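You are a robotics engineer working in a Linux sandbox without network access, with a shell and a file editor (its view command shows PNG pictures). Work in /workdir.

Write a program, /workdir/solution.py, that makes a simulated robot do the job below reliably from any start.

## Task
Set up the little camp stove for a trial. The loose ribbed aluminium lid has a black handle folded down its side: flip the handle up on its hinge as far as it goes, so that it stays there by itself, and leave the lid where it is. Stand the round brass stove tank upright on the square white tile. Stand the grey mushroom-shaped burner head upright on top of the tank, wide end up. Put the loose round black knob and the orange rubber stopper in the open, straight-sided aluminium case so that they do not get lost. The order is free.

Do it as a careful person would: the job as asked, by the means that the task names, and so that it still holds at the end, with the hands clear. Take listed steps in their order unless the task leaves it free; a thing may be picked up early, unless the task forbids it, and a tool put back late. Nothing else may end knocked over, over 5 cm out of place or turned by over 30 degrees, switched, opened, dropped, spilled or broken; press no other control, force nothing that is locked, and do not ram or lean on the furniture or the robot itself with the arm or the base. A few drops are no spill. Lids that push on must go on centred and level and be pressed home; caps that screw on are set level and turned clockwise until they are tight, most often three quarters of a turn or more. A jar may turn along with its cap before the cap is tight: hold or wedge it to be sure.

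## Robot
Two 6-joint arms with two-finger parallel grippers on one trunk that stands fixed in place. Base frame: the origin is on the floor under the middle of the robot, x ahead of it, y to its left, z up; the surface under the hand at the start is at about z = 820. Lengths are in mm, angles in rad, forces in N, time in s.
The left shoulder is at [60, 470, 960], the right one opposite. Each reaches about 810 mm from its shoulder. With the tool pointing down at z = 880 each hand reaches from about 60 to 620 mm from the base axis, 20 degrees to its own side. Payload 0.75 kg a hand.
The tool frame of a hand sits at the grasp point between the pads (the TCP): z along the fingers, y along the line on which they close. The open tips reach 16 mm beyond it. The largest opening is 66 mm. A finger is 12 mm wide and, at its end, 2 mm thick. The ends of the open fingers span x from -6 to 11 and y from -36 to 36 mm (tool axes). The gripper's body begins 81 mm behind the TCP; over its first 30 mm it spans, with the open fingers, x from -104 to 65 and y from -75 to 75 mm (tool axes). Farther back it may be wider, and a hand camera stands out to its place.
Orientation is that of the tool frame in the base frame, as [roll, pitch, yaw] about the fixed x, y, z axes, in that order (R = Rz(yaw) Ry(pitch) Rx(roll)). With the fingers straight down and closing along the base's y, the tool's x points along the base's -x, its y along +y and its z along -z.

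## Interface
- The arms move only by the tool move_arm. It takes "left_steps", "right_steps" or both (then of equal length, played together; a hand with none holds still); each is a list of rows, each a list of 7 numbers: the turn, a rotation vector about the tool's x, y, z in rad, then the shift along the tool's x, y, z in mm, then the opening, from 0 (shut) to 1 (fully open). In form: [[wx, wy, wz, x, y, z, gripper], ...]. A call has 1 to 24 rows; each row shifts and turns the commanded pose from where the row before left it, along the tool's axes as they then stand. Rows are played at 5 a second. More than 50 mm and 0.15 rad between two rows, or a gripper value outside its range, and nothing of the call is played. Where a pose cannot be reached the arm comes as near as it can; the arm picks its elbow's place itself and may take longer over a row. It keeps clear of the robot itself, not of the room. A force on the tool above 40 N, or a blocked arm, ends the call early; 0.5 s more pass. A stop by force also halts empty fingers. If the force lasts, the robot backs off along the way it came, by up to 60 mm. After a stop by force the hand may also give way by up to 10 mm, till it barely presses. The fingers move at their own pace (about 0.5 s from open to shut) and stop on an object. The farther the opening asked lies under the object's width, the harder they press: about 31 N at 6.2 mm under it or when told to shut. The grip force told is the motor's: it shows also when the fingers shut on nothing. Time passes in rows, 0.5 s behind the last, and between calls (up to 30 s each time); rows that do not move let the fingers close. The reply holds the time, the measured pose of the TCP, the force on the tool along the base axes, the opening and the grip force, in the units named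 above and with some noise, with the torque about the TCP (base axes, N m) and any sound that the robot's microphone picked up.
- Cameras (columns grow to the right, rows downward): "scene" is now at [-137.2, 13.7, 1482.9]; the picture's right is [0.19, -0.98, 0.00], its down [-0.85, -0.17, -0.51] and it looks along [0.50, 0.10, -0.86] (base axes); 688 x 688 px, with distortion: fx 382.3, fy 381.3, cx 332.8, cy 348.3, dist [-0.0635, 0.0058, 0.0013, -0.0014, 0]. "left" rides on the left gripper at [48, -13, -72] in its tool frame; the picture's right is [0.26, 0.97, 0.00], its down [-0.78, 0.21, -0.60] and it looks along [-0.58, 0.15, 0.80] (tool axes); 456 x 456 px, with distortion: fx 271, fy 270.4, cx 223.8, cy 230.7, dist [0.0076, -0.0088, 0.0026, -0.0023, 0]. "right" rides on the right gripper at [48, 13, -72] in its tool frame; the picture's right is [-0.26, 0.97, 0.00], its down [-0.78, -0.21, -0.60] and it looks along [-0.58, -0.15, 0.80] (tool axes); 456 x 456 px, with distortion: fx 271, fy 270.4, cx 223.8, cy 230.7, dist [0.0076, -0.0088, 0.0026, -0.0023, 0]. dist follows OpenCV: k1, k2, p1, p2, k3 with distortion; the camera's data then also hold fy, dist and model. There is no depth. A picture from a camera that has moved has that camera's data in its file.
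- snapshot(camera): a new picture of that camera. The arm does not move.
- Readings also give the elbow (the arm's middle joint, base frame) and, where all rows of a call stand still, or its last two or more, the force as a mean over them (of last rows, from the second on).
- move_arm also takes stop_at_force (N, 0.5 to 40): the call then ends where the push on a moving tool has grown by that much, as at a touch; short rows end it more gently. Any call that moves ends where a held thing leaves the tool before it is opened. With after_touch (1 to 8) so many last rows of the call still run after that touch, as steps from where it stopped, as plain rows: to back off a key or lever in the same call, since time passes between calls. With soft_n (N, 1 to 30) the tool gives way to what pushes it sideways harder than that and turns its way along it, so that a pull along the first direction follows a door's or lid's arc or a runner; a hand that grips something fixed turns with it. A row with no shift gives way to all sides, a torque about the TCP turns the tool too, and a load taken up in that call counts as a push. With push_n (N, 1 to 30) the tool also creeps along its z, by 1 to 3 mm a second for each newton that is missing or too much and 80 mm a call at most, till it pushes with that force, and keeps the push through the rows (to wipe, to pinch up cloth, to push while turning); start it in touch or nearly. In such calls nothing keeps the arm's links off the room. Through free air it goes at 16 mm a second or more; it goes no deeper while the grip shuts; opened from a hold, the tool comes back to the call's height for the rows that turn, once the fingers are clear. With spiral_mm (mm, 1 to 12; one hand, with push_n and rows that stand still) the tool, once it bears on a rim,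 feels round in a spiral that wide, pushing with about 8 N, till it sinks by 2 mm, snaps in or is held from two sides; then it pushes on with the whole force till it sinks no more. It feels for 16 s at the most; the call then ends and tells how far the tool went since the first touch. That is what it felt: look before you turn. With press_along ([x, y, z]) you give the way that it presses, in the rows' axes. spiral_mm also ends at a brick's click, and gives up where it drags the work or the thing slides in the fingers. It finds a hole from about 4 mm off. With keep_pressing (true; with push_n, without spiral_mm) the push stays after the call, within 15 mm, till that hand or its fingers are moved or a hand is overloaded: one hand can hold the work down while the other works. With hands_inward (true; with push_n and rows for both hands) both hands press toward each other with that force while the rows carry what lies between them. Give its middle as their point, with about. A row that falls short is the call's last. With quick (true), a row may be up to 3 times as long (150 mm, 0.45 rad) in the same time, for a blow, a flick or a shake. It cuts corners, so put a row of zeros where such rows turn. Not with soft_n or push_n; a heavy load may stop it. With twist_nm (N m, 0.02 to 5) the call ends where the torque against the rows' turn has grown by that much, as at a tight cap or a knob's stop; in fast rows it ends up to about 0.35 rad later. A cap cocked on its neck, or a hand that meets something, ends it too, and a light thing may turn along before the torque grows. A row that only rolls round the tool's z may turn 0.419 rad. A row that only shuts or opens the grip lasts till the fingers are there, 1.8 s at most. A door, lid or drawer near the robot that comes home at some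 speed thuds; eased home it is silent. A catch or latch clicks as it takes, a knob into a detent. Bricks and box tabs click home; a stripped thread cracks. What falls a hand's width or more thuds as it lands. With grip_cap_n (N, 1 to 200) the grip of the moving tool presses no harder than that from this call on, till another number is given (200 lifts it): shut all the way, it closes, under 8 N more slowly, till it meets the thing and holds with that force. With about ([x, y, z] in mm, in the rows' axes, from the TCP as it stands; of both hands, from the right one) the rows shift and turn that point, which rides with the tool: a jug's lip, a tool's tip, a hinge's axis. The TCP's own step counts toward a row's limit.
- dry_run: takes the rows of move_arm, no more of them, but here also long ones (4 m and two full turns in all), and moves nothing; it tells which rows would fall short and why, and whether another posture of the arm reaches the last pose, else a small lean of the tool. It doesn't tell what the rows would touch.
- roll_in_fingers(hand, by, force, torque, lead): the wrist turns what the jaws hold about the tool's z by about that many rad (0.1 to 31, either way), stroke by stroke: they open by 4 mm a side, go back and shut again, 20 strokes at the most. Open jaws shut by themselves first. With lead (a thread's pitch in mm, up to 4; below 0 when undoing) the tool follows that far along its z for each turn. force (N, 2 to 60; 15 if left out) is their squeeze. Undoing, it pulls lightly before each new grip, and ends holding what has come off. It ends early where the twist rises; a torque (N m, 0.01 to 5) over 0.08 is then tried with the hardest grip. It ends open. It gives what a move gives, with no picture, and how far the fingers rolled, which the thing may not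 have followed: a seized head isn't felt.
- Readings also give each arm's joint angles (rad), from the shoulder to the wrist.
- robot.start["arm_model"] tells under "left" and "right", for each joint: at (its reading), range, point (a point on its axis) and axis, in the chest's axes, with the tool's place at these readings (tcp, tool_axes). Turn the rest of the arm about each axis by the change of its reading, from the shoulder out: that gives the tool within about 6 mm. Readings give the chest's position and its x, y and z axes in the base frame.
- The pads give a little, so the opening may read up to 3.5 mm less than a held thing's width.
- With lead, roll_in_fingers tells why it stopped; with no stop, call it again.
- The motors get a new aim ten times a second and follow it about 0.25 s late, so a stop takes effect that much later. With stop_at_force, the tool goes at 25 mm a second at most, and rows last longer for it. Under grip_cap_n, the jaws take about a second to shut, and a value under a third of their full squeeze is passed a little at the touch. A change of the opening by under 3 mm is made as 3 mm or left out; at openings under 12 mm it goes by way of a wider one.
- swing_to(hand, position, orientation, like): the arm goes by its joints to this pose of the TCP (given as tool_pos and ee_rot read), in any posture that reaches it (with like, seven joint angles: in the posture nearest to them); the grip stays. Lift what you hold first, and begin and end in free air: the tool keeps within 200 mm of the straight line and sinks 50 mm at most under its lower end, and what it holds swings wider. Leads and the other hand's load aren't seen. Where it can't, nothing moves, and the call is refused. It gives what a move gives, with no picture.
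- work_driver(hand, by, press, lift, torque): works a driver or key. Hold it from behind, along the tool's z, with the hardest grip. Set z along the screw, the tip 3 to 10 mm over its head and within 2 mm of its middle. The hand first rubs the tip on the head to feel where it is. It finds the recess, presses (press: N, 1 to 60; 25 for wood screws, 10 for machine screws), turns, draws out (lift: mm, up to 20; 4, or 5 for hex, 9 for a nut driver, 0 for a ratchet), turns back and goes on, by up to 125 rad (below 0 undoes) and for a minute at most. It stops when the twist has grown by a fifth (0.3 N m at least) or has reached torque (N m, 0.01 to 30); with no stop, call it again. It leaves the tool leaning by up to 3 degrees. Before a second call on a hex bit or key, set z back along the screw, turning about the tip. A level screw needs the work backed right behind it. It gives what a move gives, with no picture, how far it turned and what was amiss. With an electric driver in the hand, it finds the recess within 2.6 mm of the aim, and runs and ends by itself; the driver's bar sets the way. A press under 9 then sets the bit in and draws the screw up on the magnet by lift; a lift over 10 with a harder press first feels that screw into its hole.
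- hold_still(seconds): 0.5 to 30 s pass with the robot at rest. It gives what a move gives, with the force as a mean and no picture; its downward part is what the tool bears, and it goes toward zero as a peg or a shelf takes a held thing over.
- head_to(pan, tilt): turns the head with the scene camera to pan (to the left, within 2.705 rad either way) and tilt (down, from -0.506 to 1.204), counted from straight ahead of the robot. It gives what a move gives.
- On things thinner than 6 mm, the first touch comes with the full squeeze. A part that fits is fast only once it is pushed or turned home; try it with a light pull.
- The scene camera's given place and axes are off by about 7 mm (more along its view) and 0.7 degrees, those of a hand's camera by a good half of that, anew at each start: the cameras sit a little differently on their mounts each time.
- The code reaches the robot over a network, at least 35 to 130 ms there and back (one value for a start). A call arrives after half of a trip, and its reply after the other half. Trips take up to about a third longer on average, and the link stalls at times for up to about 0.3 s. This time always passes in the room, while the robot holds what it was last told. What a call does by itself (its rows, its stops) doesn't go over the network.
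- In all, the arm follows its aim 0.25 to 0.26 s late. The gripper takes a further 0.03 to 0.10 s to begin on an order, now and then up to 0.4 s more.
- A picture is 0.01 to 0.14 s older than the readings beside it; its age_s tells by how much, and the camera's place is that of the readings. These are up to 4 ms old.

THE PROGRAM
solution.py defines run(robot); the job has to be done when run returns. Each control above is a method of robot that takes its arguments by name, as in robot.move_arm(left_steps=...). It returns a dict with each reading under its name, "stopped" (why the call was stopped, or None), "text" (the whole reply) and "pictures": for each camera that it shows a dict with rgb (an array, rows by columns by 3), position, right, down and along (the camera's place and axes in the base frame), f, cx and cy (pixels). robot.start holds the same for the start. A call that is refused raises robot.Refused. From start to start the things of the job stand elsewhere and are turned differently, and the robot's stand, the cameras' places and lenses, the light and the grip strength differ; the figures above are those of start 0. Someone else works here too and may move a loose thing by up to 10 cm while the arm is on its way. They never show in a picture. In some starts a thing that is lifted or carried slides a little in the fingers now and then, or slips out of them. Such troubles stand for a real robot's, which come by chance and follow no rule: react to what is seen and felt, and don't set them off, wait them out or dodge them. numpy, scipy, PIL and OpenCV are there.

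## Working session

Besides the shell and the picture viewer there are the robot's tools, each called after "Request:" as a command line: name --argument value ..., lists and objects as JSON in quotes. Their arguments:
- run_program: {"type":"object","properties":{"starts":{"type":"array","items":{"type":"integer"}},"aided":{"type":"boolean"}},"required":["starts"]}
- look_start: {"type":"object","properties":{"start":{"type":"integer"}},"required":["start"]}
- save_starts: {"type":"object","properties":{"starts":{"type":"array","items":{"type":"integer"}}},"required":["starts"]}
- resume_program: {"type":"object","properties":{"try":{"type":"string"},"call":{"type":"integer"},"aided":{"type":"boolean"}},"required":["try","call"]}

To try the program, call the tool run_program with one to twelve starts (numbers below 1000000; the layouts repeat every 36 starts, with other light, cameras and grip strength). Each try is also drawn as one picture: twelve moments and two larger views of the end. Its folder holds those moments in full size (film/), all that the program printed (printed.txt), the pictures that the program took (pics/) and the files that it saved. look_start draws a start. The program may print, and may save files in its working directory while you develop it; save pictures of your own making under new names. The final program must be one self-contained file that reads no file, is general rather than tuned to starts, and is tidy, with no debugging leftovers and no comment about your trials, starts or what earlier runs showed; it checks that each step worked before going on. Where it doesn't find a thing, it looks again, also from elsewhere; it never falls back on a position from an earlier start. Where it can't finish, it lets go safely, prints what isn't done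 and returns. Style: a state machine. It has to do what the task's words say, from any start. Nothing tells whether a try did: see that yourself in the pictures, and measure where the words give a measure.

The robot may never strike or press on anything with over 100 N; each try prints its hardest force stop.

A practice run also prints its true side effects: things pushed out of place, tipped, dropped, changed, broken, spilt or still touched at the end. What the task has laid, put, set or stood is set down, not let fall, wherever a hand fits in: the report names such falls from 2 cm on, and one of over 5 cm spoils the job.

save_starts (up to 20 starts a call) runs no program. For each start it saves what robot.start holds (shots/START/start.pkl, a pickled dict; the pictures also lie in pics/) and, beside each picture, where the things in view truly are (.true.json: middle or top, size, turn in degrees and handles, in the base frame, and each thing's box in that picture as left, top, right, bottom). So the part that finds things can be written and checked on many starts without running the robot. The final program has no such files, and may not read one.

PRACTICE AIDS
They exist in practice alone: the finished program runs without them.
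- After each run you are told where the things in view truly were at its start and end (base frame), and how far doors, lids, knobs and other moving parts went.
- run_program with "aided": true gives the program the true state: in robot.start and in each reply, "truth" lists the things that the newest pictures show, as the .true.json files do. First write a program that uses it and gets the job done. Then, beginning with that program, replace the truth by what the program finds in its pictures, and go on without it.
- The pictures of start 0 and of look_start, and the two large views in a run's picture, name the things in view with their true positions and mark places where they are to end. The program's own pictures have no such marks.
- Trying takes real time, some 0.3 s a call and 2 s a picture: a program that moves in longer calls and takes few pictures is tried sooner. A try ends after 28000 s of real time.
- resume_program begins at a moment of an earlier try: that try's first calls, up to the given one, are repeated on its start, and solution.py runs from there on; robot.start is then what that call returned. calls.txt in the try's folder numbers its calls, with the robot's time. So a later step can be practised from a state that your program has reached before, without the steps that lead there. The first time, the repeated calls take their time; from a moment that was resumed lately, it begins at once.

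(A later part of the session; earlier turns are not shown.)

```bash
cd /workdir && cat tmp/mont.py; cd runs/021_start2038 && ls | head -80; python3 /workdir/tmp/mont.py /workdir/tmp/m.png 3 456 ov161_left.jpg ov170_left.jpg ov172_scene.jpg ov174_left.jpg ov177_left.jpg ov184_left.jpg
```

```text
import sys,glob
from PIL import Image, ImageDraw
def mont(files,out,cols=4,size=456):
    rows=(len(files)+cols-1)//cols
    W=Image.new('RGB',(cols*size,rows*size))
    for i,f in enumerate(files):
        im=Image.open(f).convert('RGB').resize((size,size),Image.LANCZOS)
        ImageDraw.Draw(im).text((3,3),f.split('/')[-1],fill=(255,255,0))
        W.paste(im,((i%cols)*size,(i//cols)*size))
    W.save(out)
if __name__=='__main__':
    mont(sys.argv[4:],sys.argv[1],int(sys.argv[2]),int(sys.argv[3]))
calls.txt
film
film.png
log.pkl
log.txt
ov000_left.jpg
ov000_right.jpg
ov000_scene.jpg
ov004_scene.jpg
ov008_left.jpg
ov010_left.jpg
ov014_left.jpg
ov018_left.jpg
ov022_left.jpg
ov029_left.jpg
ov034_left.jpg
ov036_left.jpg
ov045_left.jpg
ov047_scene.jpg
ov051_left.jpg
ov053_left.jpg
ov056_left.jpg
ov060_left.jpg
ov064_left.jpg
ov068_left.jpg
ov071_left.jpg
ov074_left.jpg
ov078_left.jpg
ov080_left.jpg
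ov094_left.jpg
ov097_scene.jpg
ov100_left.jpg
ov103_left.jpg
ov106_left.jpg
ov113_left.jpg
ov117_left.jpg
ov121_left.jpg
ov124_left.jpg
ov128_left.jpg
ov140_left.jpg
ov142_scene.jpg
ov145_left.jpg
ov148_left.jpg
ov150_left.jpg
ov154_left.jpg
ov157_left.jpg
ov161_left.jpg
ov170_left.jpg
ov172_scene.jpg
ov174_left.jpg
ov177_left.jpg
ov182_scene.jpg
ov184_left.jpg
ov187_scene.jpg
ov189_left.jpg
ov192_left.jpg
ov197_scene.jpg
ov199_left.jpg
ov201_left.jpg
ov203_left.jpg
ov208_scene.jpg
ov210_left.jpg
ov213_left.jpg
ov215_left.jpg
ov220_scene.jpg
ov222_left.jpg
ov225_scene.jpg
ov227_left.jpg
ov230_scene.jpg
ov233_right.jpg
ov237_right.jpg
ov249_scene.jpg
ov253_left.jpg
ov259_right.jpg
ov262_right.jpg
ov274_scene.jpg
ov277_left.jpg
ov282_right.jpg
ov286_right.jpg
ov292_scene.jpg
```

View /workdir/tmp/m.png

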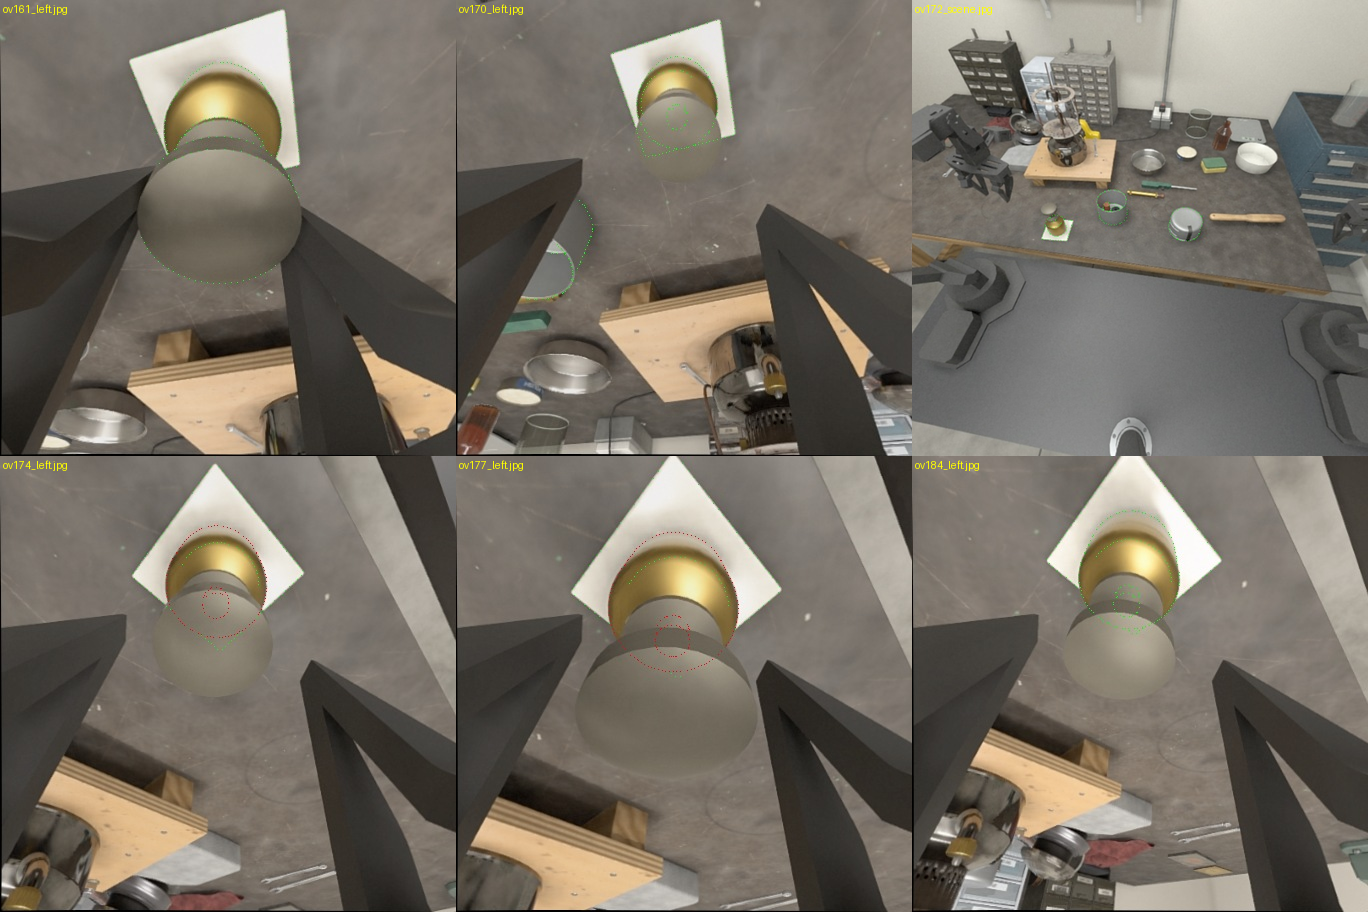

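```bash
cd /workdir && cat dev/replay3.py; awk '/VIEW_HANDLE/{f=1} f' runs/021_start2037/log.txt | cut -c1-200 | head -80; grep -n -B12 -A12 "not seen" runs/021_start2037/log.txt | grep -v '    #\|    open' | cut -c1-200
```

```text
# replays runs with their own solution.py; collects the hand poses after each look
import sys,os,pickle,tempfile
os.environ['OMP_NUM_THREADS']='1'
ROOT='/workdir/'
class Done(BaseException): pass
class Replay:
    Refused=RuntimeError
    def __init__(s,st,log): s.start=st; s.log=log; s.n=0
    def __getattr__(s,name):
        def call(**k):
            if s.n>=len(s.log) or s.log[s.n][0]!=name: raise Done()
            rep=s.log[s.n][2]; s.n+=1
            return rep
        return call
for d in sys.argv[1:]:
    os.chdir(tempfile.mkdtemp()); ns={}
    exec(open(ROOT+f'runs/{d}/solution.py').read(),ns)
    st,log=pickle.load(open(ROOT+f'runs/{d}/log.pkl','rb')); r=Replay(st,log); out=[]
    f0=ns['World'].look
    def lk(w,cam,data=None):
        pic=f0(w,cam,data); a=w.arms.get(cam)
        if a: out.append(dict(n=r.n,side=cam,q=a.q.copy(),error=a.error.copy(),held=a.held and a.held.name,seen=[t.name for t in w.seen],trail=a.trail.copy(),
            things={n:(t.pose.p.copy(),t.pose.R.copy()) for n,t in w.things.items() if t.pose},mount=(a.mount.p.copy(),a.mount.R.copy()),gap=a.gap,grip=a.held and (a.held.grip.p.copy(),a.held.grip.R.copy())))
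        return pic
    ns['World'].look=lk; ns['print']=lambda *a,**k:None
    try: ns['run'](r)
    except Done: pass
    pickle.dump(out,open(ROOT+f'tmp/hands_{d}.pkl','wb')); print(d,r.n,len(log),len(out),flush=True)
#174 t=290.7 cpu=58 VIEW_HANDLE lid
#174 t=290.7 cpu=58 REACH_HANDLE lid
   plan 17.7 right (np.float64(3.141592653589793), np.float64(-0.05)) 0.73
    #175 r at [ 355.6 -154.4  944. ] miss [-0.9  3.9  7.5] ang 1.2 gap 40.0 F [-11.7, -13.2, -4.4]
    #176 r at [ 354.5 -149.6  953.6] miss [ 0.1 -1.  -2.1] ang 0.1 gap 40.0 F [5.1, 3.5, -4.8]
  #177 look right: li72 ; li75
    strap True open 0.0 yaw -167.6 true None None None
    #178 r at [ 352.7 -150.6  910. ] miss [-1.1 -1.1 -2.5] ang 0.5 gap 24.1 F [2.7, 3.9, 5.8]
    #179 r at [ 351.1 -151.6  906.8] miss [ 0.4 -0.   0.7] ang 0.3 gap 24.1 F [1.1, -0.1, 3.9]
  #180 look right: li73 ; li78
    strap True open 0.0 yaw -167.1 true None None None
#180 t=304.3 cpu=60 SWING lid
    #181 r at [ 349.8 -151.2  891.7] miss [ 0.8 -1.1 -0.1] ang 0.3 gap 24.1 F [1.8, 3.7, 6.1]
    open 0.0 -> 2.9
    #183 r at [ 303.  -164.7  889.4] miss [-1.3  2.   0.1] ang 0.4 gap 0.0 F [5.9, 10.6, -2.3]
   TROUBLE Trouble('the handle has slipped from the fingers')
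#183 t=312.5 cpu=60 RECOVER lid
   TROUBLE Trouble('the right arm stopped: stopped in row 1 (right hand): the held thing left the tool; the commanded pose is now the measured one')
#185 t=314.5 cpu=60 RECOVER lid
    #187 r at [ 288.2 -168.7  906.9] miss [-0.9  0.4  1.7] ang 0.2 gap 0.0 F [6.5, 10.6, -6.5]
    #188 r at [ 259.9 -174.7  941.8] miss [ 0.7 -0.   0.1] ang 0.3 gap 0.0 F [3.3, 1.7, -7.9]
#188 t=318.9 cpu=60 SURVEY lid
    #190 r at [ 238.6 -429.5 1059.1] miss [ 1.4 -0.5  0.9] ang 1.0 gap 66.0 F [-7.5, 0.9, -9.3]
  #191 look scene: ti100 ta100 li89 ca92 st100 he84
    strap False open 0.0 yaw -167.1 true None None None
#191 t=325.3 cpu=63 CHOOSE lid
   est  ti[392.5 324.9 822.9] ta[395. 324. 859.] li[ 392.  -141.1  848.5] ca[399.3  66.8 857.3] st[424.6  81.8 836.4] kn[387.2  67.5 832.6] he[396.4 324.3 917. ]
#191 t=325.3 cpu=63 VIEW_HANDLE lid
    #192 r at [ 356.9 -225.7  904.7] miss [-1.6  3.7  2.6] ang 1.1 gap 66.0 F [-9.7, -8.7, -0.2]
  #193 look right: ti100 ta91 li79 ca84 he86
    strap True open 43.5 yaw -167.1 true None None None
#193 t=333.0 cpu=66 REACH_HANDLE lid
   plan 3.6 right (np.float64(3.141592653589793), np.float64(-0.3)) 0.83
    #194 r at [ 334.8 -154.5  938.7] miss [ 0.1 -0.9  2.6] ang 0.6 gap 40.0 F [-5.5, -5.6, -0.2]
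  #195 look right: li95
    strap True open 43.5 yaw -167.7 true None None None
    #196 r at [ 324.9 -158.2  900.3] miss [-2.7  0.7 -1.1] ang 0.4 gap 24.1 F [2.8, 2.5, 5.4]
    #197 r at [ 321.9 -157.5  897.5] miss [ 0.2 -0.   1.7] ang 0.6 gap 24.1 F [9.3, 9.7, -0.5]
    #198 r at [ 321.8 -156.5  899.1] miss [ 0.3 -1.1  0.2] ang 0.3 gap 24.1 F [-1.5, -1.8, -8.7]
  #199 look right: li96
    strap False open 43.5 yaw -167.7 true None None None
#199 t=346.1 cpu=68 SWING lid
    #200 r at [ 317.2 -157.6  885.5] miss [ 0.3 -1.  -1.5] ang 0.1 gap 24.1 F [3.9, 2.8, 5.7]
    #201 r at [ 316.3 -159.   882.9] miss [1.2 0.3 1.1] ang 0.3 gap 24.1 F [3.1, 3.4, 5.0]
    #202 r at [ 315.8 -158.9  883.1] miss [1.7 0.3 0.8] ang 0.5 gap 24.1 F [-7.7, -7.5, -0.5]
    open 0.0 -> 2.6
    #204 r at [ 282.  -166.4  853.3] miss [-1.5 -0.7 -2.8] ang 1.0 gap 2.6 F [1.0, 2.2, 5.4]
    #205 r at [ 279.7 -166.7  846.8] miss [ 0.8 -0.3  0.8] ang 0.1 gap 2.6 F [-0.5, 1.0, 5.3]
    open 7.0 -> 7.2
    open 13.0 -> 13.3
    open 24.0 -> 24.2
    #209 r at [ 271.7 -169.3  864.7] miss [-1.6 -0.2 -1.1] ang 0.6 gap 24.2 F [5.9, 11.3, -7.0]
    #210 r at [ 258.7 -172.1  886.6] miss [ 0.8  0.2 -0.3] ang 0.4 gap 24.2 F [4.9, 9.8, -7.2]
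#210 t=364.5 cpu=68 SURVEY lid
    #211 r at [ 237.8 -428.1 1057.8] miss [ 2.2 -1.9  2.2] ang 0.9 gap 66.0 F [-6.8, 0.2, -9.3]
  #212 look scene: ti100 ta100 li95 ca92 st100 he84
    strap True open 89.8 yaw -166.5 true None None None
#212 t=370.0 cpu=71 CHOOSE lid
   est  ti[392.3 324.5 822.9] ta[395.2 323.6 859. ] li[ 396.5 -136.9  848.5] ca[399.2  66.7 857.4] st[424.4  81.5 836.4] kn[387.1  67.2 832.6] he[396.4 323.9 917. ]
#212 t=370.0 cpu=71 VIEW_HANDLE lid
    #213 r at [ 319.3 -231.8  883.8] miss [-0.1  3.8  0.7] ang 0.9 gap 66.0 F [-8.3, -8.2, 1.4]
  #214 look right: ti89 ta90 li91 ca82 he90
    strap True open 89.8 yaw -164.4 true None None None
#214 t=377.3 cpu=74 REACH_HANDLE lid
   plan 0.1 right (np.float64(3.141592653589793), np.float64(0.0)) 0.0
    #215 r at [ 294.1 -167.1  909.1] miss [-2.   0.3  1.9] ang 0.7 gap 40.0 F [-4.7, -9.1, -2.0]
  #216 look right: li88
    strap True open 89.8 yaw -166.9 true None None None
    #217 r at [ 292.  -161.5  876.3] miss [-1.1 -0.7 -1.3] ang 0.1 gap 24.1 F [2.3, 2.5, 8.1]
    #218 r at [ 291.3 -161.7  874.7] miss [-0.4 -0.5  0.3] ang 0.1 gap 24.1 F [2.0, 1.9, 6.2]
  #219 look right: li82
    strap True open 89.8 yaw -167.0 true None None None
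#219 t=388.8 cpu=75 PRESS lid
    open 0.0 -> 0.0
    #221 r at [ 289.  -162.5  860.3] miss [ 0.9  0.2 -1. ] ang 0.2 gap 0.0 F [1.0, -1.3, 6.4]
    #222 r at [ 288.4 -163.2  869.8] miss [0.6 0.7 2.5] ang 0.1 gap 0.0 F [-1.5, -2.6, -9.5]
    #223 r at [ 288.2 -163.   899.4] miss [ 0.2 -0.2  0.4] ang 0.2 gap 0.0 F [-0.5, -1.2, -8.9]
#223 t=395.9 cpu=75 SURVEY lid
    #224 r at [ 239.1 -429.6 1059. ] miss [ 0.9 -0.4  1. ] ang 0.9 gap 66.0 F [1.3, 2.5, -8.1]
  #225 look scene: ti100 ta100 li94 ca97 st100 he86
157-#129 t=214.6 cpu=38 SURVEY stopper
159-  #131 look scene: ti100 ta100 li94 ca92 st100 he89
160-    strap True open 0.1 yaw -167.6 true None None None
161-#131 t=221.8 cpu=41 CHOOSE stopper
162-   est  ti[392.1 325.4 823. ] ta[395.1 324.6 859. ] li[ 388.2 -143.   848.4] ca[399.6  67.7 857.4] st[425.7  82.2 836.4] kn[387.9  68.1 832.6] he[333.4 213.8 845. ]
163-#131 t=221.8 cpu=41 APPROACH head
164-   plan 0.1 left tank [-43.2   0. ]
166-  #133 look left: ti100 ta89 ca86 he93
168-  #135 look left: ti100 ta85 ca86 he0 ; ti100 ta86 ca86 MISSING head
169:   TROUBLE Trouble('the head is not seen')
170-#135 t=231.1 cpu=45 RECOVER head
173-#138 t=239.4 cpu=45 SURVEY head
175-  #140 look scene: ti100 ta100 li92 ca91 st100 he11 ; he52
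176-    strap True open 0.1 yaw -167.7 true None None None
177-#140 t=242.7 cpu=50 CHOOSE head
178-   est  ti[392.6 325.3 822.9] ta[395.2 324.7 859. ] li[ 388.2 -143.2  848.4] ca[399.8  67.5 857.4] st[425.7  82.1 836.4] kn[388.   68.  832.6] he[267.9 217.5 845. ]
179-#140 t=242.7 cpu=51 APPROACH head
180-   plan 0.1 left tank [-50.6   0. ]
```

```bash
cd /workdir && grep '^#\|plan' runs/021_start2032/log.txt | cut -c1-200
```

```text
#0 t=0 cpu=1 BEGIN 
#0 t=0 cpu=10 SURVEY 
#4 t=20.8 cpu=13 CHOOSE 
#4 t=20.8 cpu=13 APPROACH tank
   plan 1.6 left tile [-64.4   8.6]
#23 t=46.9 cpu=15 GRASP tank
#30 t=55.2 cpu=15 CARRY tank
#35 t=67.8 cpu=16 SET_DOWN tank
#40 t=73.5 cpu=16 RELEASE tank
#46 t=81.0 cpu=17 SURVEY tank
#48 t=85.8 cpu=20 CHOOSE tank
#48 t=85.8 cpu=25 APPROACH knob
   plan 33.0 left case [-67.9  34.4]
#58 t=108.6 cpu=26 GRASP knob
#64 t=115.4 cpu=26 CARRY knob
#69 t=126.6 cpu=28 SET_DOWN knob
#84 t=146.5 cpu=32 RELEASE knob
#96 t=162.1 cpu=34 SURVEY knob
#99 t=171.6 cpu=37 CHOOSE knob
#99 t=171.6 cpu=42 APPROACH stopper
   plan 21.8 left knob [7.9 0. ]
#109 t=194.0 cpu=43 GRASP stopper
#116 t=202.3 cpu=43 CARRY stopper
#119 t=207.7 cpu=45 SET_DOWN stopper
#130 t=220.9 cpu=46 RELEASE stopper
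#139 t=232.2 cpu=47 SURVEY stopper
#141 t=237.8 cpu=48 CHOOSE stopper
#141 t=237.8 cpu=48 SEARCH lid
#151 t=266.6 cpu=53 CHOOSE lid
#151 t=266.6 cpu=53 APPROACH head
   plan 1.4 left tank [-31.9   0. ]
#157 t=274.9 cpu=54 GRASP head
#164 t=283.1 cpu=54 CARRY head
#168 t=293.8 cpu=55 SET_DOWN head
#186 t=311.1 cpu=57 RELEASE head
#192 t=318.8 cpu=57 SURVEY head
#195 t=327.1 cpu=61 CHOOSE head
#195 t=327.1 cpu=61 APPROACH head
   plan 2.8 left tank [-147.7    0. ]
#205 t=347.0 cpu=62 GRASP head
#213 t=356.4 cpu=63 CARRY head
#215 t=358.1 cpu=63 SET_DOWN head
#233 t=375.6 cpu=65 RELEASE head
#239 t=383.2 cpu=65 SURVEY head
#242 t=391.8 cpu=68 CHOOSE head
#242 t=391.8 cpu=68 APPROACH head
   plan 2.8 left tank [-147.6    0. ]
#251 t=409.6 cpu=70 GRASP head
#259 t=419.5 cpu=70 CARRY head
#261 t=421.3 cpu=71 SET_DOWN head
#281 t=440.5 cpu=72 RELEASE head
#287 t=448.2 cpu=73 SURVEY head
#290 t=456.6 cpu=76 CHOOSE head
#290 t=456.6 cpu=76 VIEW_HANDLE lid
#290 t=456.6 cpu=76 REACH_HANDLE lid
   plan 17.6 right (np.float64(3.141592653589793), np.float64(-0.05)) 0.73
#297 t=470.9 cpu=78 SWING lid
#307 t=487.6 cpu=78 SURVEY lid
#309 t=492.6 cpu=81 CHOOSE lid
#309 t=492.6 cpu=81 VIEW_HANDLE lid
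#311 t=499.8 cpu=84 REACH_HANDLE lid
   plan 3.7 right (np.float64(3.141592653589793), np.float64(-0.3)) 0.85
#315 t=511.4 cpu=86 SWING lid
#324 t=527.9 cpu=86 SURVEY lid
#326 t=532.9 cpu=88 CHOOSE lid
#326 t=532.9 cpu=88 VIEW_HANDLE lid
#328 t=540.0 cpu=92 REACH_HANDLE lid
   plan 0.1 right (np.float64(3.141592653589793), np.float64(0.0)) 0.0
#333 t=551.9 cpu=93 PRESS lid
#338 t=560.3 cpu=93 SURVEY lid
#340 t=564.6 cpu=96 CHOOSE lid
#340 t=564.6 cpu=96 FINISH lid
```

```bash
cd /workdir && awk '/^#139 /{f=1} /^#290 .*VIEW/{f=0} f' runs/021_start2032/log.txt | cut -c1-200
```

```text
#139 t=232.2 cpu=47 SURVEY stopper
    #140 l at [ 238.3  433.2 1063.4] miss [ 1.7 -3.2 -3.4] ang 1.2 gap 66.0 F [9.8, -3.9, 3.8]
  #141 look scene: ti100 ta100 li38 ca80 st100 he86 ; ti100 ta100 ca80 st100 he88 MISSING lid
#141 t=237.8 cpu=48 CHOOSE stopper
   est  ti[490.1 300.9 823. ] ta[491.4 299.6 859. ] li[520.4 139.8 848.3] ca[456.9 128.6 857.5] st[439.7 122.8 854.8] kn[440.7 122.8 833. ] he[371.4 276.2 845. ]
#141 t=237.8 cpu=48 SEARCH lid
    #143 l at [506.3 145.1 997.8] miss [ 0.5 -0.4  0.6] ang 0.8 gap 66.0 F [-21.4, 15.2, -8.3]
  #144 look left: ti100 ta93 li6 ca92 st98 kn90 he98 ; ti100 ta94 ca92 st98 kn90 he98 MISSING lid
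    #145 l at [448.1 139.8 998.1] miss [-0.4 -0.2  0.2] ang 0.4 gap 66.0 F [20.9, -15.3, 5.5]
  #146 look left: ti100 ta98 ca98 st97 kn96 he96 MISSING lid
    #148 l at [281.5 340.5 983.2] miss [-2.8 -0.2 -3. ] ang 0.8 gap 66.0 F [11.3, -7.1, 1.6]
  #149 look left: ti100 ta98 ca87 he96 ; li29 MISSING lid
    #150 l at [305.2 162.6 976. ] miss [ 0.6 -2.1  4.2] ang 0.5 gap 66.0 F [-9.5, 12.3, -4.3]
  #151 look left: ti100 ca91 st100 he93 ; li98
#151 t=266.6 cpu=53 CHOOSE lid
   est  ti[490.5 301.5 822.9] ta[491.4 300.  859. ] li[ 447.1 -146.7  848.3] ca[456.7 128.5 857.5] st[439.3 122.8 854.8] kn[440.5 122.8 833. ] he[371.8 276.3 845. ]
#151 t=266.6 cpu=53 APPROACH head
   plan 1.4 left tank [-31.9   0. ]
    #152 l at [373.3 274.6 962.1] miss [ 1.   0.2 -0.7] ang 0.5 gap 66.0 F [13.7, -8.6, 0.9]
  #153 look left: ti100 ta94 ca73 st100 he86
    #154 l at [374.7 275.3 917.2] miss [-0.1 -0.6 -0.8] ang 0.1 gap 66.0 F [2.3, -1.4, 6.7]
  #155 look left: ti100 ta96 ca69 he82
    #156 l at [375.1 275.  892.3] miss [-0.5 -0.3  0.1] ang 0.2 gap 66.0 F [2.7, -1.7, 7.1]
  #157 look left: ti100 ta96 ca69 he81
#157 t=274.9 cpu=54 GRASP head
    #158 l at [374.2 275.9 862.9] miss [ 0.5 -1.3 -0.5] ang 0.6 gap 66.0 F [2.3, -0.8, 6.9]
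    #159 l at [372.9 276.1 859.4] miss [ 1.8 -1.4  3. ] ang 0.5 gap 66.0 F [-11.3, 7.7, 0.6]
    #160 l at [372.8 274.2 860.9] miss [1.9 0.5 1.5] ang 0.5 gap 66.0 F [-0.5, -0.6, -10.4]
    #161 l at [374.  273.7 862.7] miss [ 0.7  0.9 -0.2] ang 0.4 gap 66.0 F [2.0, -2.7, -5.5]
    open 0.0 -> 45.3
    #163 l at [373.8 274.1 875.5] miss [ 1.4 -0.3  3.2] ang 0.4 gap 45.3 F [0.0, -0.2, -11.5]
  #164 look left: ti100 ca64 grip [ 3.6  0.  17. ] tilt 0.7 sup 0.94
#164 t=283.1 cpu=54 CARRY head
    #165 l at [374.1 274.6 935.1] miss [ 0.2 -1.   0.8] ang 0.2 gap 45.3 F [0.5, -0.2, -10.8]
    #167 l at [489.2 297.4 964.2] miss [-0.7  0.5 -0.2] ang 0.7 gap 45.3 F [-18.5, 6.6, -6.5]
  #168 look left: ti98 ta80 ca87 grip [ 3.9  0.  16.7] tilt 0.5 sup 0.88
#168 t=293.8 cpu=55 SET_DOWN head
    #169 l at [490.  298.8 945.1] miss [-1.8 -1.1 -3.4] ang 0.4 gap 45.3 F [1.8, -0.9, 6.1]
    #170 l at [489.1 299.1 941.3] miss [-0.9 -1.5  0.5] ang 0.3 gap 45.3 F [2.7, -1.4, 4.0]
    #171 l at [489.1 297.6 941.7] miss [-0.9  0.   0.1] ang 0.6 gap 45.3 F [-16.9, 6.6, -5.4]
  #172 look left: ti100 ta84 ca83 grip [ 3.9  0.1 16.6] tilt 0.5 sup 0.91
    #173 l at [488.4 298.8 941.5] miss [-0.2 -1.2  0.1] ang 0.3 gap 45.3 F [-17.1, 5.5, -4.5]
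    #174 l at [487.7 297.4 941.8] miss [ 0.5  0.3 -0.1] ang 0.5 gap 45.3 F [-17.3, 6.1, -4.8]
  #175 look left: ti100 ta83 ca90 grip [ 3.9  0.1 16.6] tilt 0.6 sup 0.88
    #176 l at [488.  300.5 940.5] miss [ 0.2 -2.8  1.2] ang 0.5 gap 45.3 F [16.6, -6.2, -1.0]
    #177 l at [488.8 299.6 940.9] miss [-0.6 -1.9  0.8] ang 0.2 gap 45.3 F [19.3, -6.6, 0.2]
    #178 l at [489.2 298.3 941.5] miss [-1.  -0.6  0.2] ang 0.6 gap 45.3 F [20.3, -7.3, -0.3]
  #179 look left: ti100 ta81 ca88 grip [ 3.9  0.1 16.6] tilt 0.7 sup 0.91
    #180 l at [487.3 298.6 940.9] miss [ 0.9 -0.9  0.7] ang 0.3 gap 45.3 F [-12.6, 4.5, -2.3]
    #181 l at [488.2 298.2 940.9] miss [ 0.  -0.5  0.7] ang 0.3 gap 45.3 F [-17.1, 7.2, -4.9]
    #182 l at [488.3 298.  940.3] miss [-0.  -0.4  1.4] ang 0.2 gap 45.3 F [18.9, -6.0, -1.1]
  #183 look left: ti100 ta81 ca92 grip [ 3.9  0.1 16.5] tilt 0.4 sup 0.89
    #184 l at [488.6 299.4 933.9] miss [-0.4 -1.8 -1.3] ang 0.3 gap 45.3 F [11.0, -4.6, 10.3]
    #185 l at [488.7 299.3 934.1] miss [-0.5 -1.7 -1.5] ang 0.4 gap 45.3 F [-1.5, 0.9, 4.5]
    #186 l at [488.9 299.  934.2] miss [-0.7 -1.3 -1.6] ang 0.1 gap 45.3 F [-14.8, 6.9, -1.6]
#186 t=311.1 cpu=57 RELEASE head
   settings [0. 0. 0.] [-125.7    0.     0. ] thing [492.1 301.1 917.7] true None
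    open 60.2 -> 60.3
    #189 l at [492.4 305.5 964.6] miss [-0.1 -0.4 -0.5] ang 0.2 gap 60.3 F [0.9, -1.1, -7.7]
    #190 l at [ 492.5  305.9 1020.2] miss [ 0.4 -0.7 -0.6] ang 0.4 gap 60.3 F [-1.4, 0.0, -8.0]
    open 66.0 -> 66.0
  #192 look left: ti100 ta73 ca95 st94 he76
#192 t=318.8 cpu=57 SURVEY head
    #194 l at [ 239.6  431.2 1061.2] miss [ 0.4 -1.2 -1.2] ang 0.8 gap 66.0 F [11.2, -2.9, 4.2]
  #195 look scene: ti100 ta100 li99 ca82 st100 he87
    strap True open 0.0 yaw -167.7 true None None None
#195 t=327.1 cpu=61 CHOOSE head
   est  ti[490.9 301.7 822.9] ta[491.4 300.1 859.1] li[ 447.1 -146.7  848.3] ca[456.6 128.3 857.5] st[439.6 123.1 854.8] kn[440.8 123.  833. ] he[494.  303.2 917. ]
#195 t=327.1 cpu=61 APPROACH head
   plan 2.8 left tank [-147.7    0. ]
    #197 l at [ 493.   304.2 1031.5] miss [-1.6 -2.6  2. ] ang 0.9 gap 66.0 F [-13.9, 6.0, -6.4]
  #198 look left: ti100 ta78 ca91 st97 he77
    #199 l at [491.5 303.1 992.8] miss [-0.1 -1.5 -4.4] ang 0.5 gap 66.0 F [8.9, -4.0, 5.9]
    #200 l at [491.2 303.1 988.2] miss [ 0.2 -1.5  0.2] ang 0.4 gap 66.0 F [4.2, -1.3, 6.2]
  #201 look left: ti100 ta75 ca92 st95 he78
    #202 l at [491.1 302.7 962.6] miss [ 0.3 -1.2  1.9] ang 0.1 gap 66.0 F [2.7, -1.1, 6.7]
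    #203 l at [491.  302.7 962.3] miss [ 0.4 -1.2  2.1] ang 0.3 gap 66.0 F [-14.4, 4.7, -3.9]
    #204 l at [491.1 302.7 962.4] miss [ 0.3 -1.2  2. ] ang 0.3 gap 66.0 F [-8.6, 3.7, -1.3]
  #205 look left: ti100 ta69 ca89 st100 he79
#205 t=347.0 cpu=62 GRASP head
    #206 l at [492.5 302.6 937.1] miss [-1.2 -1.2 -2.7] ang 0.1 gap 66.0 F [2.0, -1.5, 7.1]
    #207 l at [492.4 302.8 933.4] miss [-1.1 -1.4  1.1] ang 0.2 gap 66.0 F [6.9, -3.1, 5.2]
    #208 l at [492.  301.5 933.2] miss [-0.7 -0.1  1.3] ang 0.2 gap 66.0 F [-3.8, 3.2, -5.7]
    #209 l at [491.  301.5 934.3] miss [ 0.3 -0.1  0.1] ang 0.2 gap 66.0 F [-1.6, 1.3, -9.5]
    open 0.0 -> 46.0
    #211 l at [490.4 301.1 945.9] miss [1.2 0.4 4.1] ang 0.3 gap 46.0 F [1.8, 1.0, -10.5]
    #212 l at [491.5 300.4 950.2] miss [ 0.1  1.1 -0.2] ang 0.4 gap 46.0 F [1.1, 0.1, -9.1]
  #213 look left: ti100 ta74 ca85 grip [ 4.6 -0.5 17.5] tilt 1.1 sup 0.89
#213 t=356.4 cpu=63 CARRY head
    #214 l at [488.3 299.8 964.5] miss [-0.2 -2.5  0.1] ang 0.2 gap 46.0 F [3.8, -0.9, -8.4]
  #215 look left: ti100 ta81 ca92 grip [ 4.6 -0.5 17.5] tilt 0.6 sup 0.91
#215 t=358.1 cpu=63 SET_DOWN head
    #216 l at [489.5 298.2 946.8] miss [-1.3 -0.9 -4.3] ang 0.6 gap 46.0 F [1.6, -2.4, 5.5]
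    #217 l at [488.4 299.3 943.1] miss [-0.2 -2.  -0.6] ang 0.4 gap 46.0 F [2.6, -1.0, 5.3]
    #218 l at [487.1 298.3 939.4] miss [ 1.  -1.   3.1] ang 0.3 gap 46.0 F [-13.4, 6.0, -3.0]
  #219 look left: ti100 ta85 ca91 grip [ 4.6 -0.5 17.5] tilt 0.3 sup 0.87
    #220 l at [487.7 299.2 940.9] miss [ 0.5 -1.9  1.6] ang 0.6 gap 46.0 F [-0.9, -0.4, -9.3]
    #221 l at [488.  299.1 942.3] miss [ 0.1 -1.8  0.2] ang 0.4 gap 46.0 F [9.1, -2.8, -4.6]
    #222 l at [487.6 296.3 943.3] miss [ 0.5  1.  -0.8] ang 0.5 gap 46.0 F [-0.4, 0.0, -8.2]
  #223 look left: ti100 ta89 ca93 grip [ 4.6 -0.5 17.4] tilt 0.5 sup 0.90
    #224 l at [488.1 297.4 942.2] miss [ 0.1 -0.1  0.3] ang 0.2 gap 46.0 F [17.8, -6.8, 0.6]
  #225 look left: ti100 ta85 ca92 grip [ 4.6 -0.5 17.5] tilt 0.1 sup 0.84
    #226 l at [488.8 299.6 942.1] miss [-0.6 -2.3  0.4] ang 0.1 gap 46.0 F [1.9, -2.3, -4.2]
    #227 l at [489.  299.5 942.4] miss [-0.8 -2.2  0.1] ang 0.1 gap 46.0 F [-13.8, 5.4, -4.3]
    #228 l at [488.5 297.8 938. ] miss [-0.3 -0.5  4.5] ang 0.5 gap 46.0 F [-12.1, 5.9, -2.6]
    #229 l at [487.4 297.5 940.8] miss [ 0.8 -0.2  1.7] ang 0.5 gap 46.0 F [0.1, 0.7, -10.2]
  #230 look left: ti100 ta87 ca90 grip [ 4.6 -0.5 17.4] tilt 0.4 sup 0.88
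    #231 l at [488.4 299.6 935.1] miss [-0.3 -2.3 -1.6] ang 0.3 gap 46.0 F [-7.8, 2.8, 0.8]
    #232 l at [488.5 299.5 935. ] miss [-0.4 -2.2 -1.5] ang 0.2 gap 46.0 F [-10.3, 4.9, 1.7]
    #233 l at [489.6 298.1 935.1] miss [-1.5 -0.8 -1.6] ang 0.4 gap 45.9 F [-15.9, 8.2, 0.5]
#233 t=375.6 cpu=65 RELEASE head
   settings [0. 0. 0.] [-122.8    0.     0. ] thing [493.3 300.9 917.6] true None
    open 60.2 -> 60.0
    #236 l at [490.2 306.  963.6] miss [ 1.8 -1.1  1.2] ang 0.1 gap 60.0 F [0.7, -0.5, -8.6]
    #237 l at [ 489.6  307.7 1017.8] miss [-0.6 -0.9  0.8] ang 0.3 gap 60.0 F [1.0, 0.2, -9.1]
    open 66.0 -> 65.9
  #239 look left: ti100 ta63 ca97 st90 kn93 he73
#239 t=383.2 cpu=65 SURVEY head
    #241 l at [ 239.7  432.9 1061.4] miss [ 0.3 -2.9 -1.4] ang 1.1 gap 65.9 F [10.7, -2.5, 5.2]
  #242 look scene: ti100 ta100 li98 ca79 st92 he90
    strap True open 0.0 yaw -167.7 true None None None
#242 t=391.8 cpu=68 CHOOSE head
   est  ti[491.1 301.9 822.8] ta[491.8 300.1 859.1] li[ 447.1 -146.5  848.3] ca[456.3 128.2 857.5] st[439.7 123.2 854.8] kn[441.1 123.1 833. ] he[495.5 303.6 917. ]
#242 t=391.8 cpu=68 APPROACH head
   plan 2.8 left tank [-147.6    0. ]
    #244 l at [ 492.6  304.4 1030.9] miss [ 0.4 -2.4  2.5] ang 0.5 gap 65.9 F [-17.9, 7.0, -6.4]
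  #245 look left: ti100 ta72 ca96 st91 he74
    #246 l at [493.9 303.6 989.3] miss [-1.  -1.7 -0.8] ang 0.3 gap 65.9 F [2.7, -1.0, 5.7]
  #247 look left: ti100 ta71 ca87 st100 he78
    #248 l at [494.4 303.4 965.3] miss [-1.5 -1.6 -0.8] ang 0.4 gap 65.9 F [2.3, -1.6, 6.3]
    #249 l at [492.5 302.6 962.8] miss [ 0.3 -0.7  1.7] ang 0.2 gap 65.9 F [-4.4, 1.2, 1.9]
    #250 l at [492.1 303.2 962.4] miss [ 0.7 -1.3  2.1] ang 0.3 gap 65.9 F [-13.2, 5.3, -3.9]
  #251 look left: ti100 ta66 ca89 st100 he82
#251 t=409.6 cpu=70 GRASP head
    #252 l at [491.9 303.7 934.3] miss [ 0.9 -1.9  0.1] ang 0.5 gap 65.9 F [2.4, -2.7, 6.1]
    #253 l at [493.4 303.1 933.6] miss [-0.6 -1.4  0.9] ang 0.2 gap 65.9 F [0.6, 0.9, 3.1]
    #254 l at [494.1 301.6 934.9] miss [-1.3  0.2 -0.4] ang 0.3 gap 65.9 F [-4.6, 2.9, -2.4]
    #255 l at [492.3 301.3 934.4] miss [0.5 0.4 0. ] ang 0.2 gap 65.9 F [16.5, -6.3, 0.5]
    open 0.0 -> 45.9
    #257 l at [491.4 301.5 944.4] miss [ 0.5 -0.1  4.9] ang 0.4 gap 45.9 F [-0.1, -1.0, -10.6]
    #258 l at [492.2 301.9 950.1] miss [-0.3 -0.5 -0.8] ang 0.1 gap 45.9 F [2.6, -1.6, -9.5]
  #259 look left: ti100 ta73 ca88 grip [ 5.6 -0.6 17.3] tilt 1.3 sup 0.83
#259 t=419.5 cpu=70 CARRY head
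    #260 l at [488.5 299.3 965. ] miss [-0.9 -2.6 -0.6] ang 0.3 gap 45.9 F [19.9, -6.5, -1.5]
  #261 look left: ti100 ta85 ca90 grip [ 5.6 -0.7 17.3] tilt 0.1 sup 0.87
#261 t=421.3 cpu=71 SET_DOWN head
    #262 l at [488.2 299.2 944.1] miss [-0.6 -2.5 -1.7] ang 0.6 gap 45.9 F [2.8, 1.1, 5.5]
    #263 l at [487.1 297.3 941.5] miss [ 0.5 -0.6  0.9] ang 0.3 gap 45.9 F [2.9, -0.3, 5.0]
    #264 l at [486.2 296.6 939.5] miss [1.4 0.1 2.9] ang 0.5 gap 45.9 F [-17.1, 7.3, -4.5]
    #265 l at [487.4 296.1 940.7] miss [0.2 0.5 1.7] ang 0.4 gap 45.9 F [1.4, -0.4, -9.8]
  #266 look left: ti100 ta88 ca95 grip [ 5.6 -0.7 17.4] tilt 0.4 sup 0.88
    #267 l at [487.  296.7 943.6] miss [ 0.6  0.  -1.2] ang 0.3 gap 45.9 F [19.8, -8.1, -0.3]
    #268 l at [488.2 298.5 943.4] miss [-0.6 -1.8 -1. ] ang 0.3 gap 45.9 F [-13.7, 4.1, -2.2]
    #269 l at [490.  297.8 941.9] miss [-2.4 -1.1  0.5] ang 0.5 gap 45.9 F [-16.7, 6.5, -5.0]
  #270 look left: ti100 ta81 ca92 grip [ 5.6 -0.7 17.4] tilt 0.2 sup 0.83
    #271 l at [490.1 297.8 943.6] miss [-2.4 -1.1 -1.2] ang 0.4 gap 45.9 F [20.5, -7.1, -0.5]
    #272 l at [488.1 297.5 942.2] miss [-0.4 -0.8  0.3] ang 0.2 gap 45.9 F [19.6, -7.9, -1.4]
    #273 l at [486.9 296.7 943. ] miss [ 0.7 -0.  -0.5] ang 0.3 gap 45.9 F [19.6, -6.5, -0.5]
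  #274 look left: ti100 ta87 ca95 grip [ 5.7 -0.7 17.2] tilt 0.3 sup 0.87
    #275 l at [487.7 299.  943.1] miss [-0.1 -2.3 -0.8] ang 0.3 gap 45.9 F [-2.8, 0.0, 2.4]
    #276 l at [487.  297.8 941.3] miss [ 0.6 -1.2  1. ] ang 0.1 gap 45.9 F [-14.4, 5.0, -3.5]
    #277 l at [487.4 296.8 941.1] miss [ 0.2 -0.2  1.2] ang 0.3 gap 45.9 F [-17.6, 7.4, -4.4]
  #278 look left: ti100 ta89 ca93 grip [ 5.6 -0.7 17.4] tilt 0.3 sup 0.87
    #279 l at [488.4 297.3 934.9] miss [-0.7 -0.7 -1.5] ang 0.3 gap 45.9 F [4.6, -1.6, 8.0]
    #280 l at [488.6 297.3 934.7] miss [-0.9 -0.7 -1.3] ang 0.2 gap 45.9 F [9.0, -3.8, 10.1]
    #281 l at [488.9 296.9 934.5] miss [-1.3 -0.2 -1.1] ang 0.5 gap 45.9 F [9.6, -2.2, 15.4]
#281 t=440.5 cpu=72 RELEASE head
   settings [0. 0. 0.] [-121.5    0.     0. ] thing [493.4 300.4 917.2] true None
    open 60.2 -> 60.0
    #284 l at [490.  304.5 962.6] miss [ 0.1 -0.6  0.5] ang 0.2 gap 60.0 F [2.7, -1.0, -8.0]
    #285 l at [ 488.7  306.3 1018.2] miss [-0.1 -0.8 -0.7] ang 0.2 gap 60.0 F [1.1, -0.7, -8.8]
    open 66.0 -> 65.9
  #287 look left: ti100 ta78 ca96 st88 kn92 he75
#287 t=448.2 cpu=73 SURVEY head
    #289 l at [ 239.8  432.9 1062.7] miss [ 0.2 -2.9 -2.7] ang 0.7 gap 65.9 F [10.7, -4.4, 3.4]
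  #290 look scene: ti100 ta100 li99 ca83 st100 he80
    strap True open 0.0 yaw -167.6 true None None None
#290 t=456.6 cpu=76 CHOOSE head
   est  ti[491.3 302.1 822.8] ta[492.2 300.3 859.1] li[ 447.3 -146.2  848.3] ca[456.3 128.4 857.5] st[439.8 123.5 854.8] kn[441.4 123.5 833. ] he[494.4 301.8 917. ]
```

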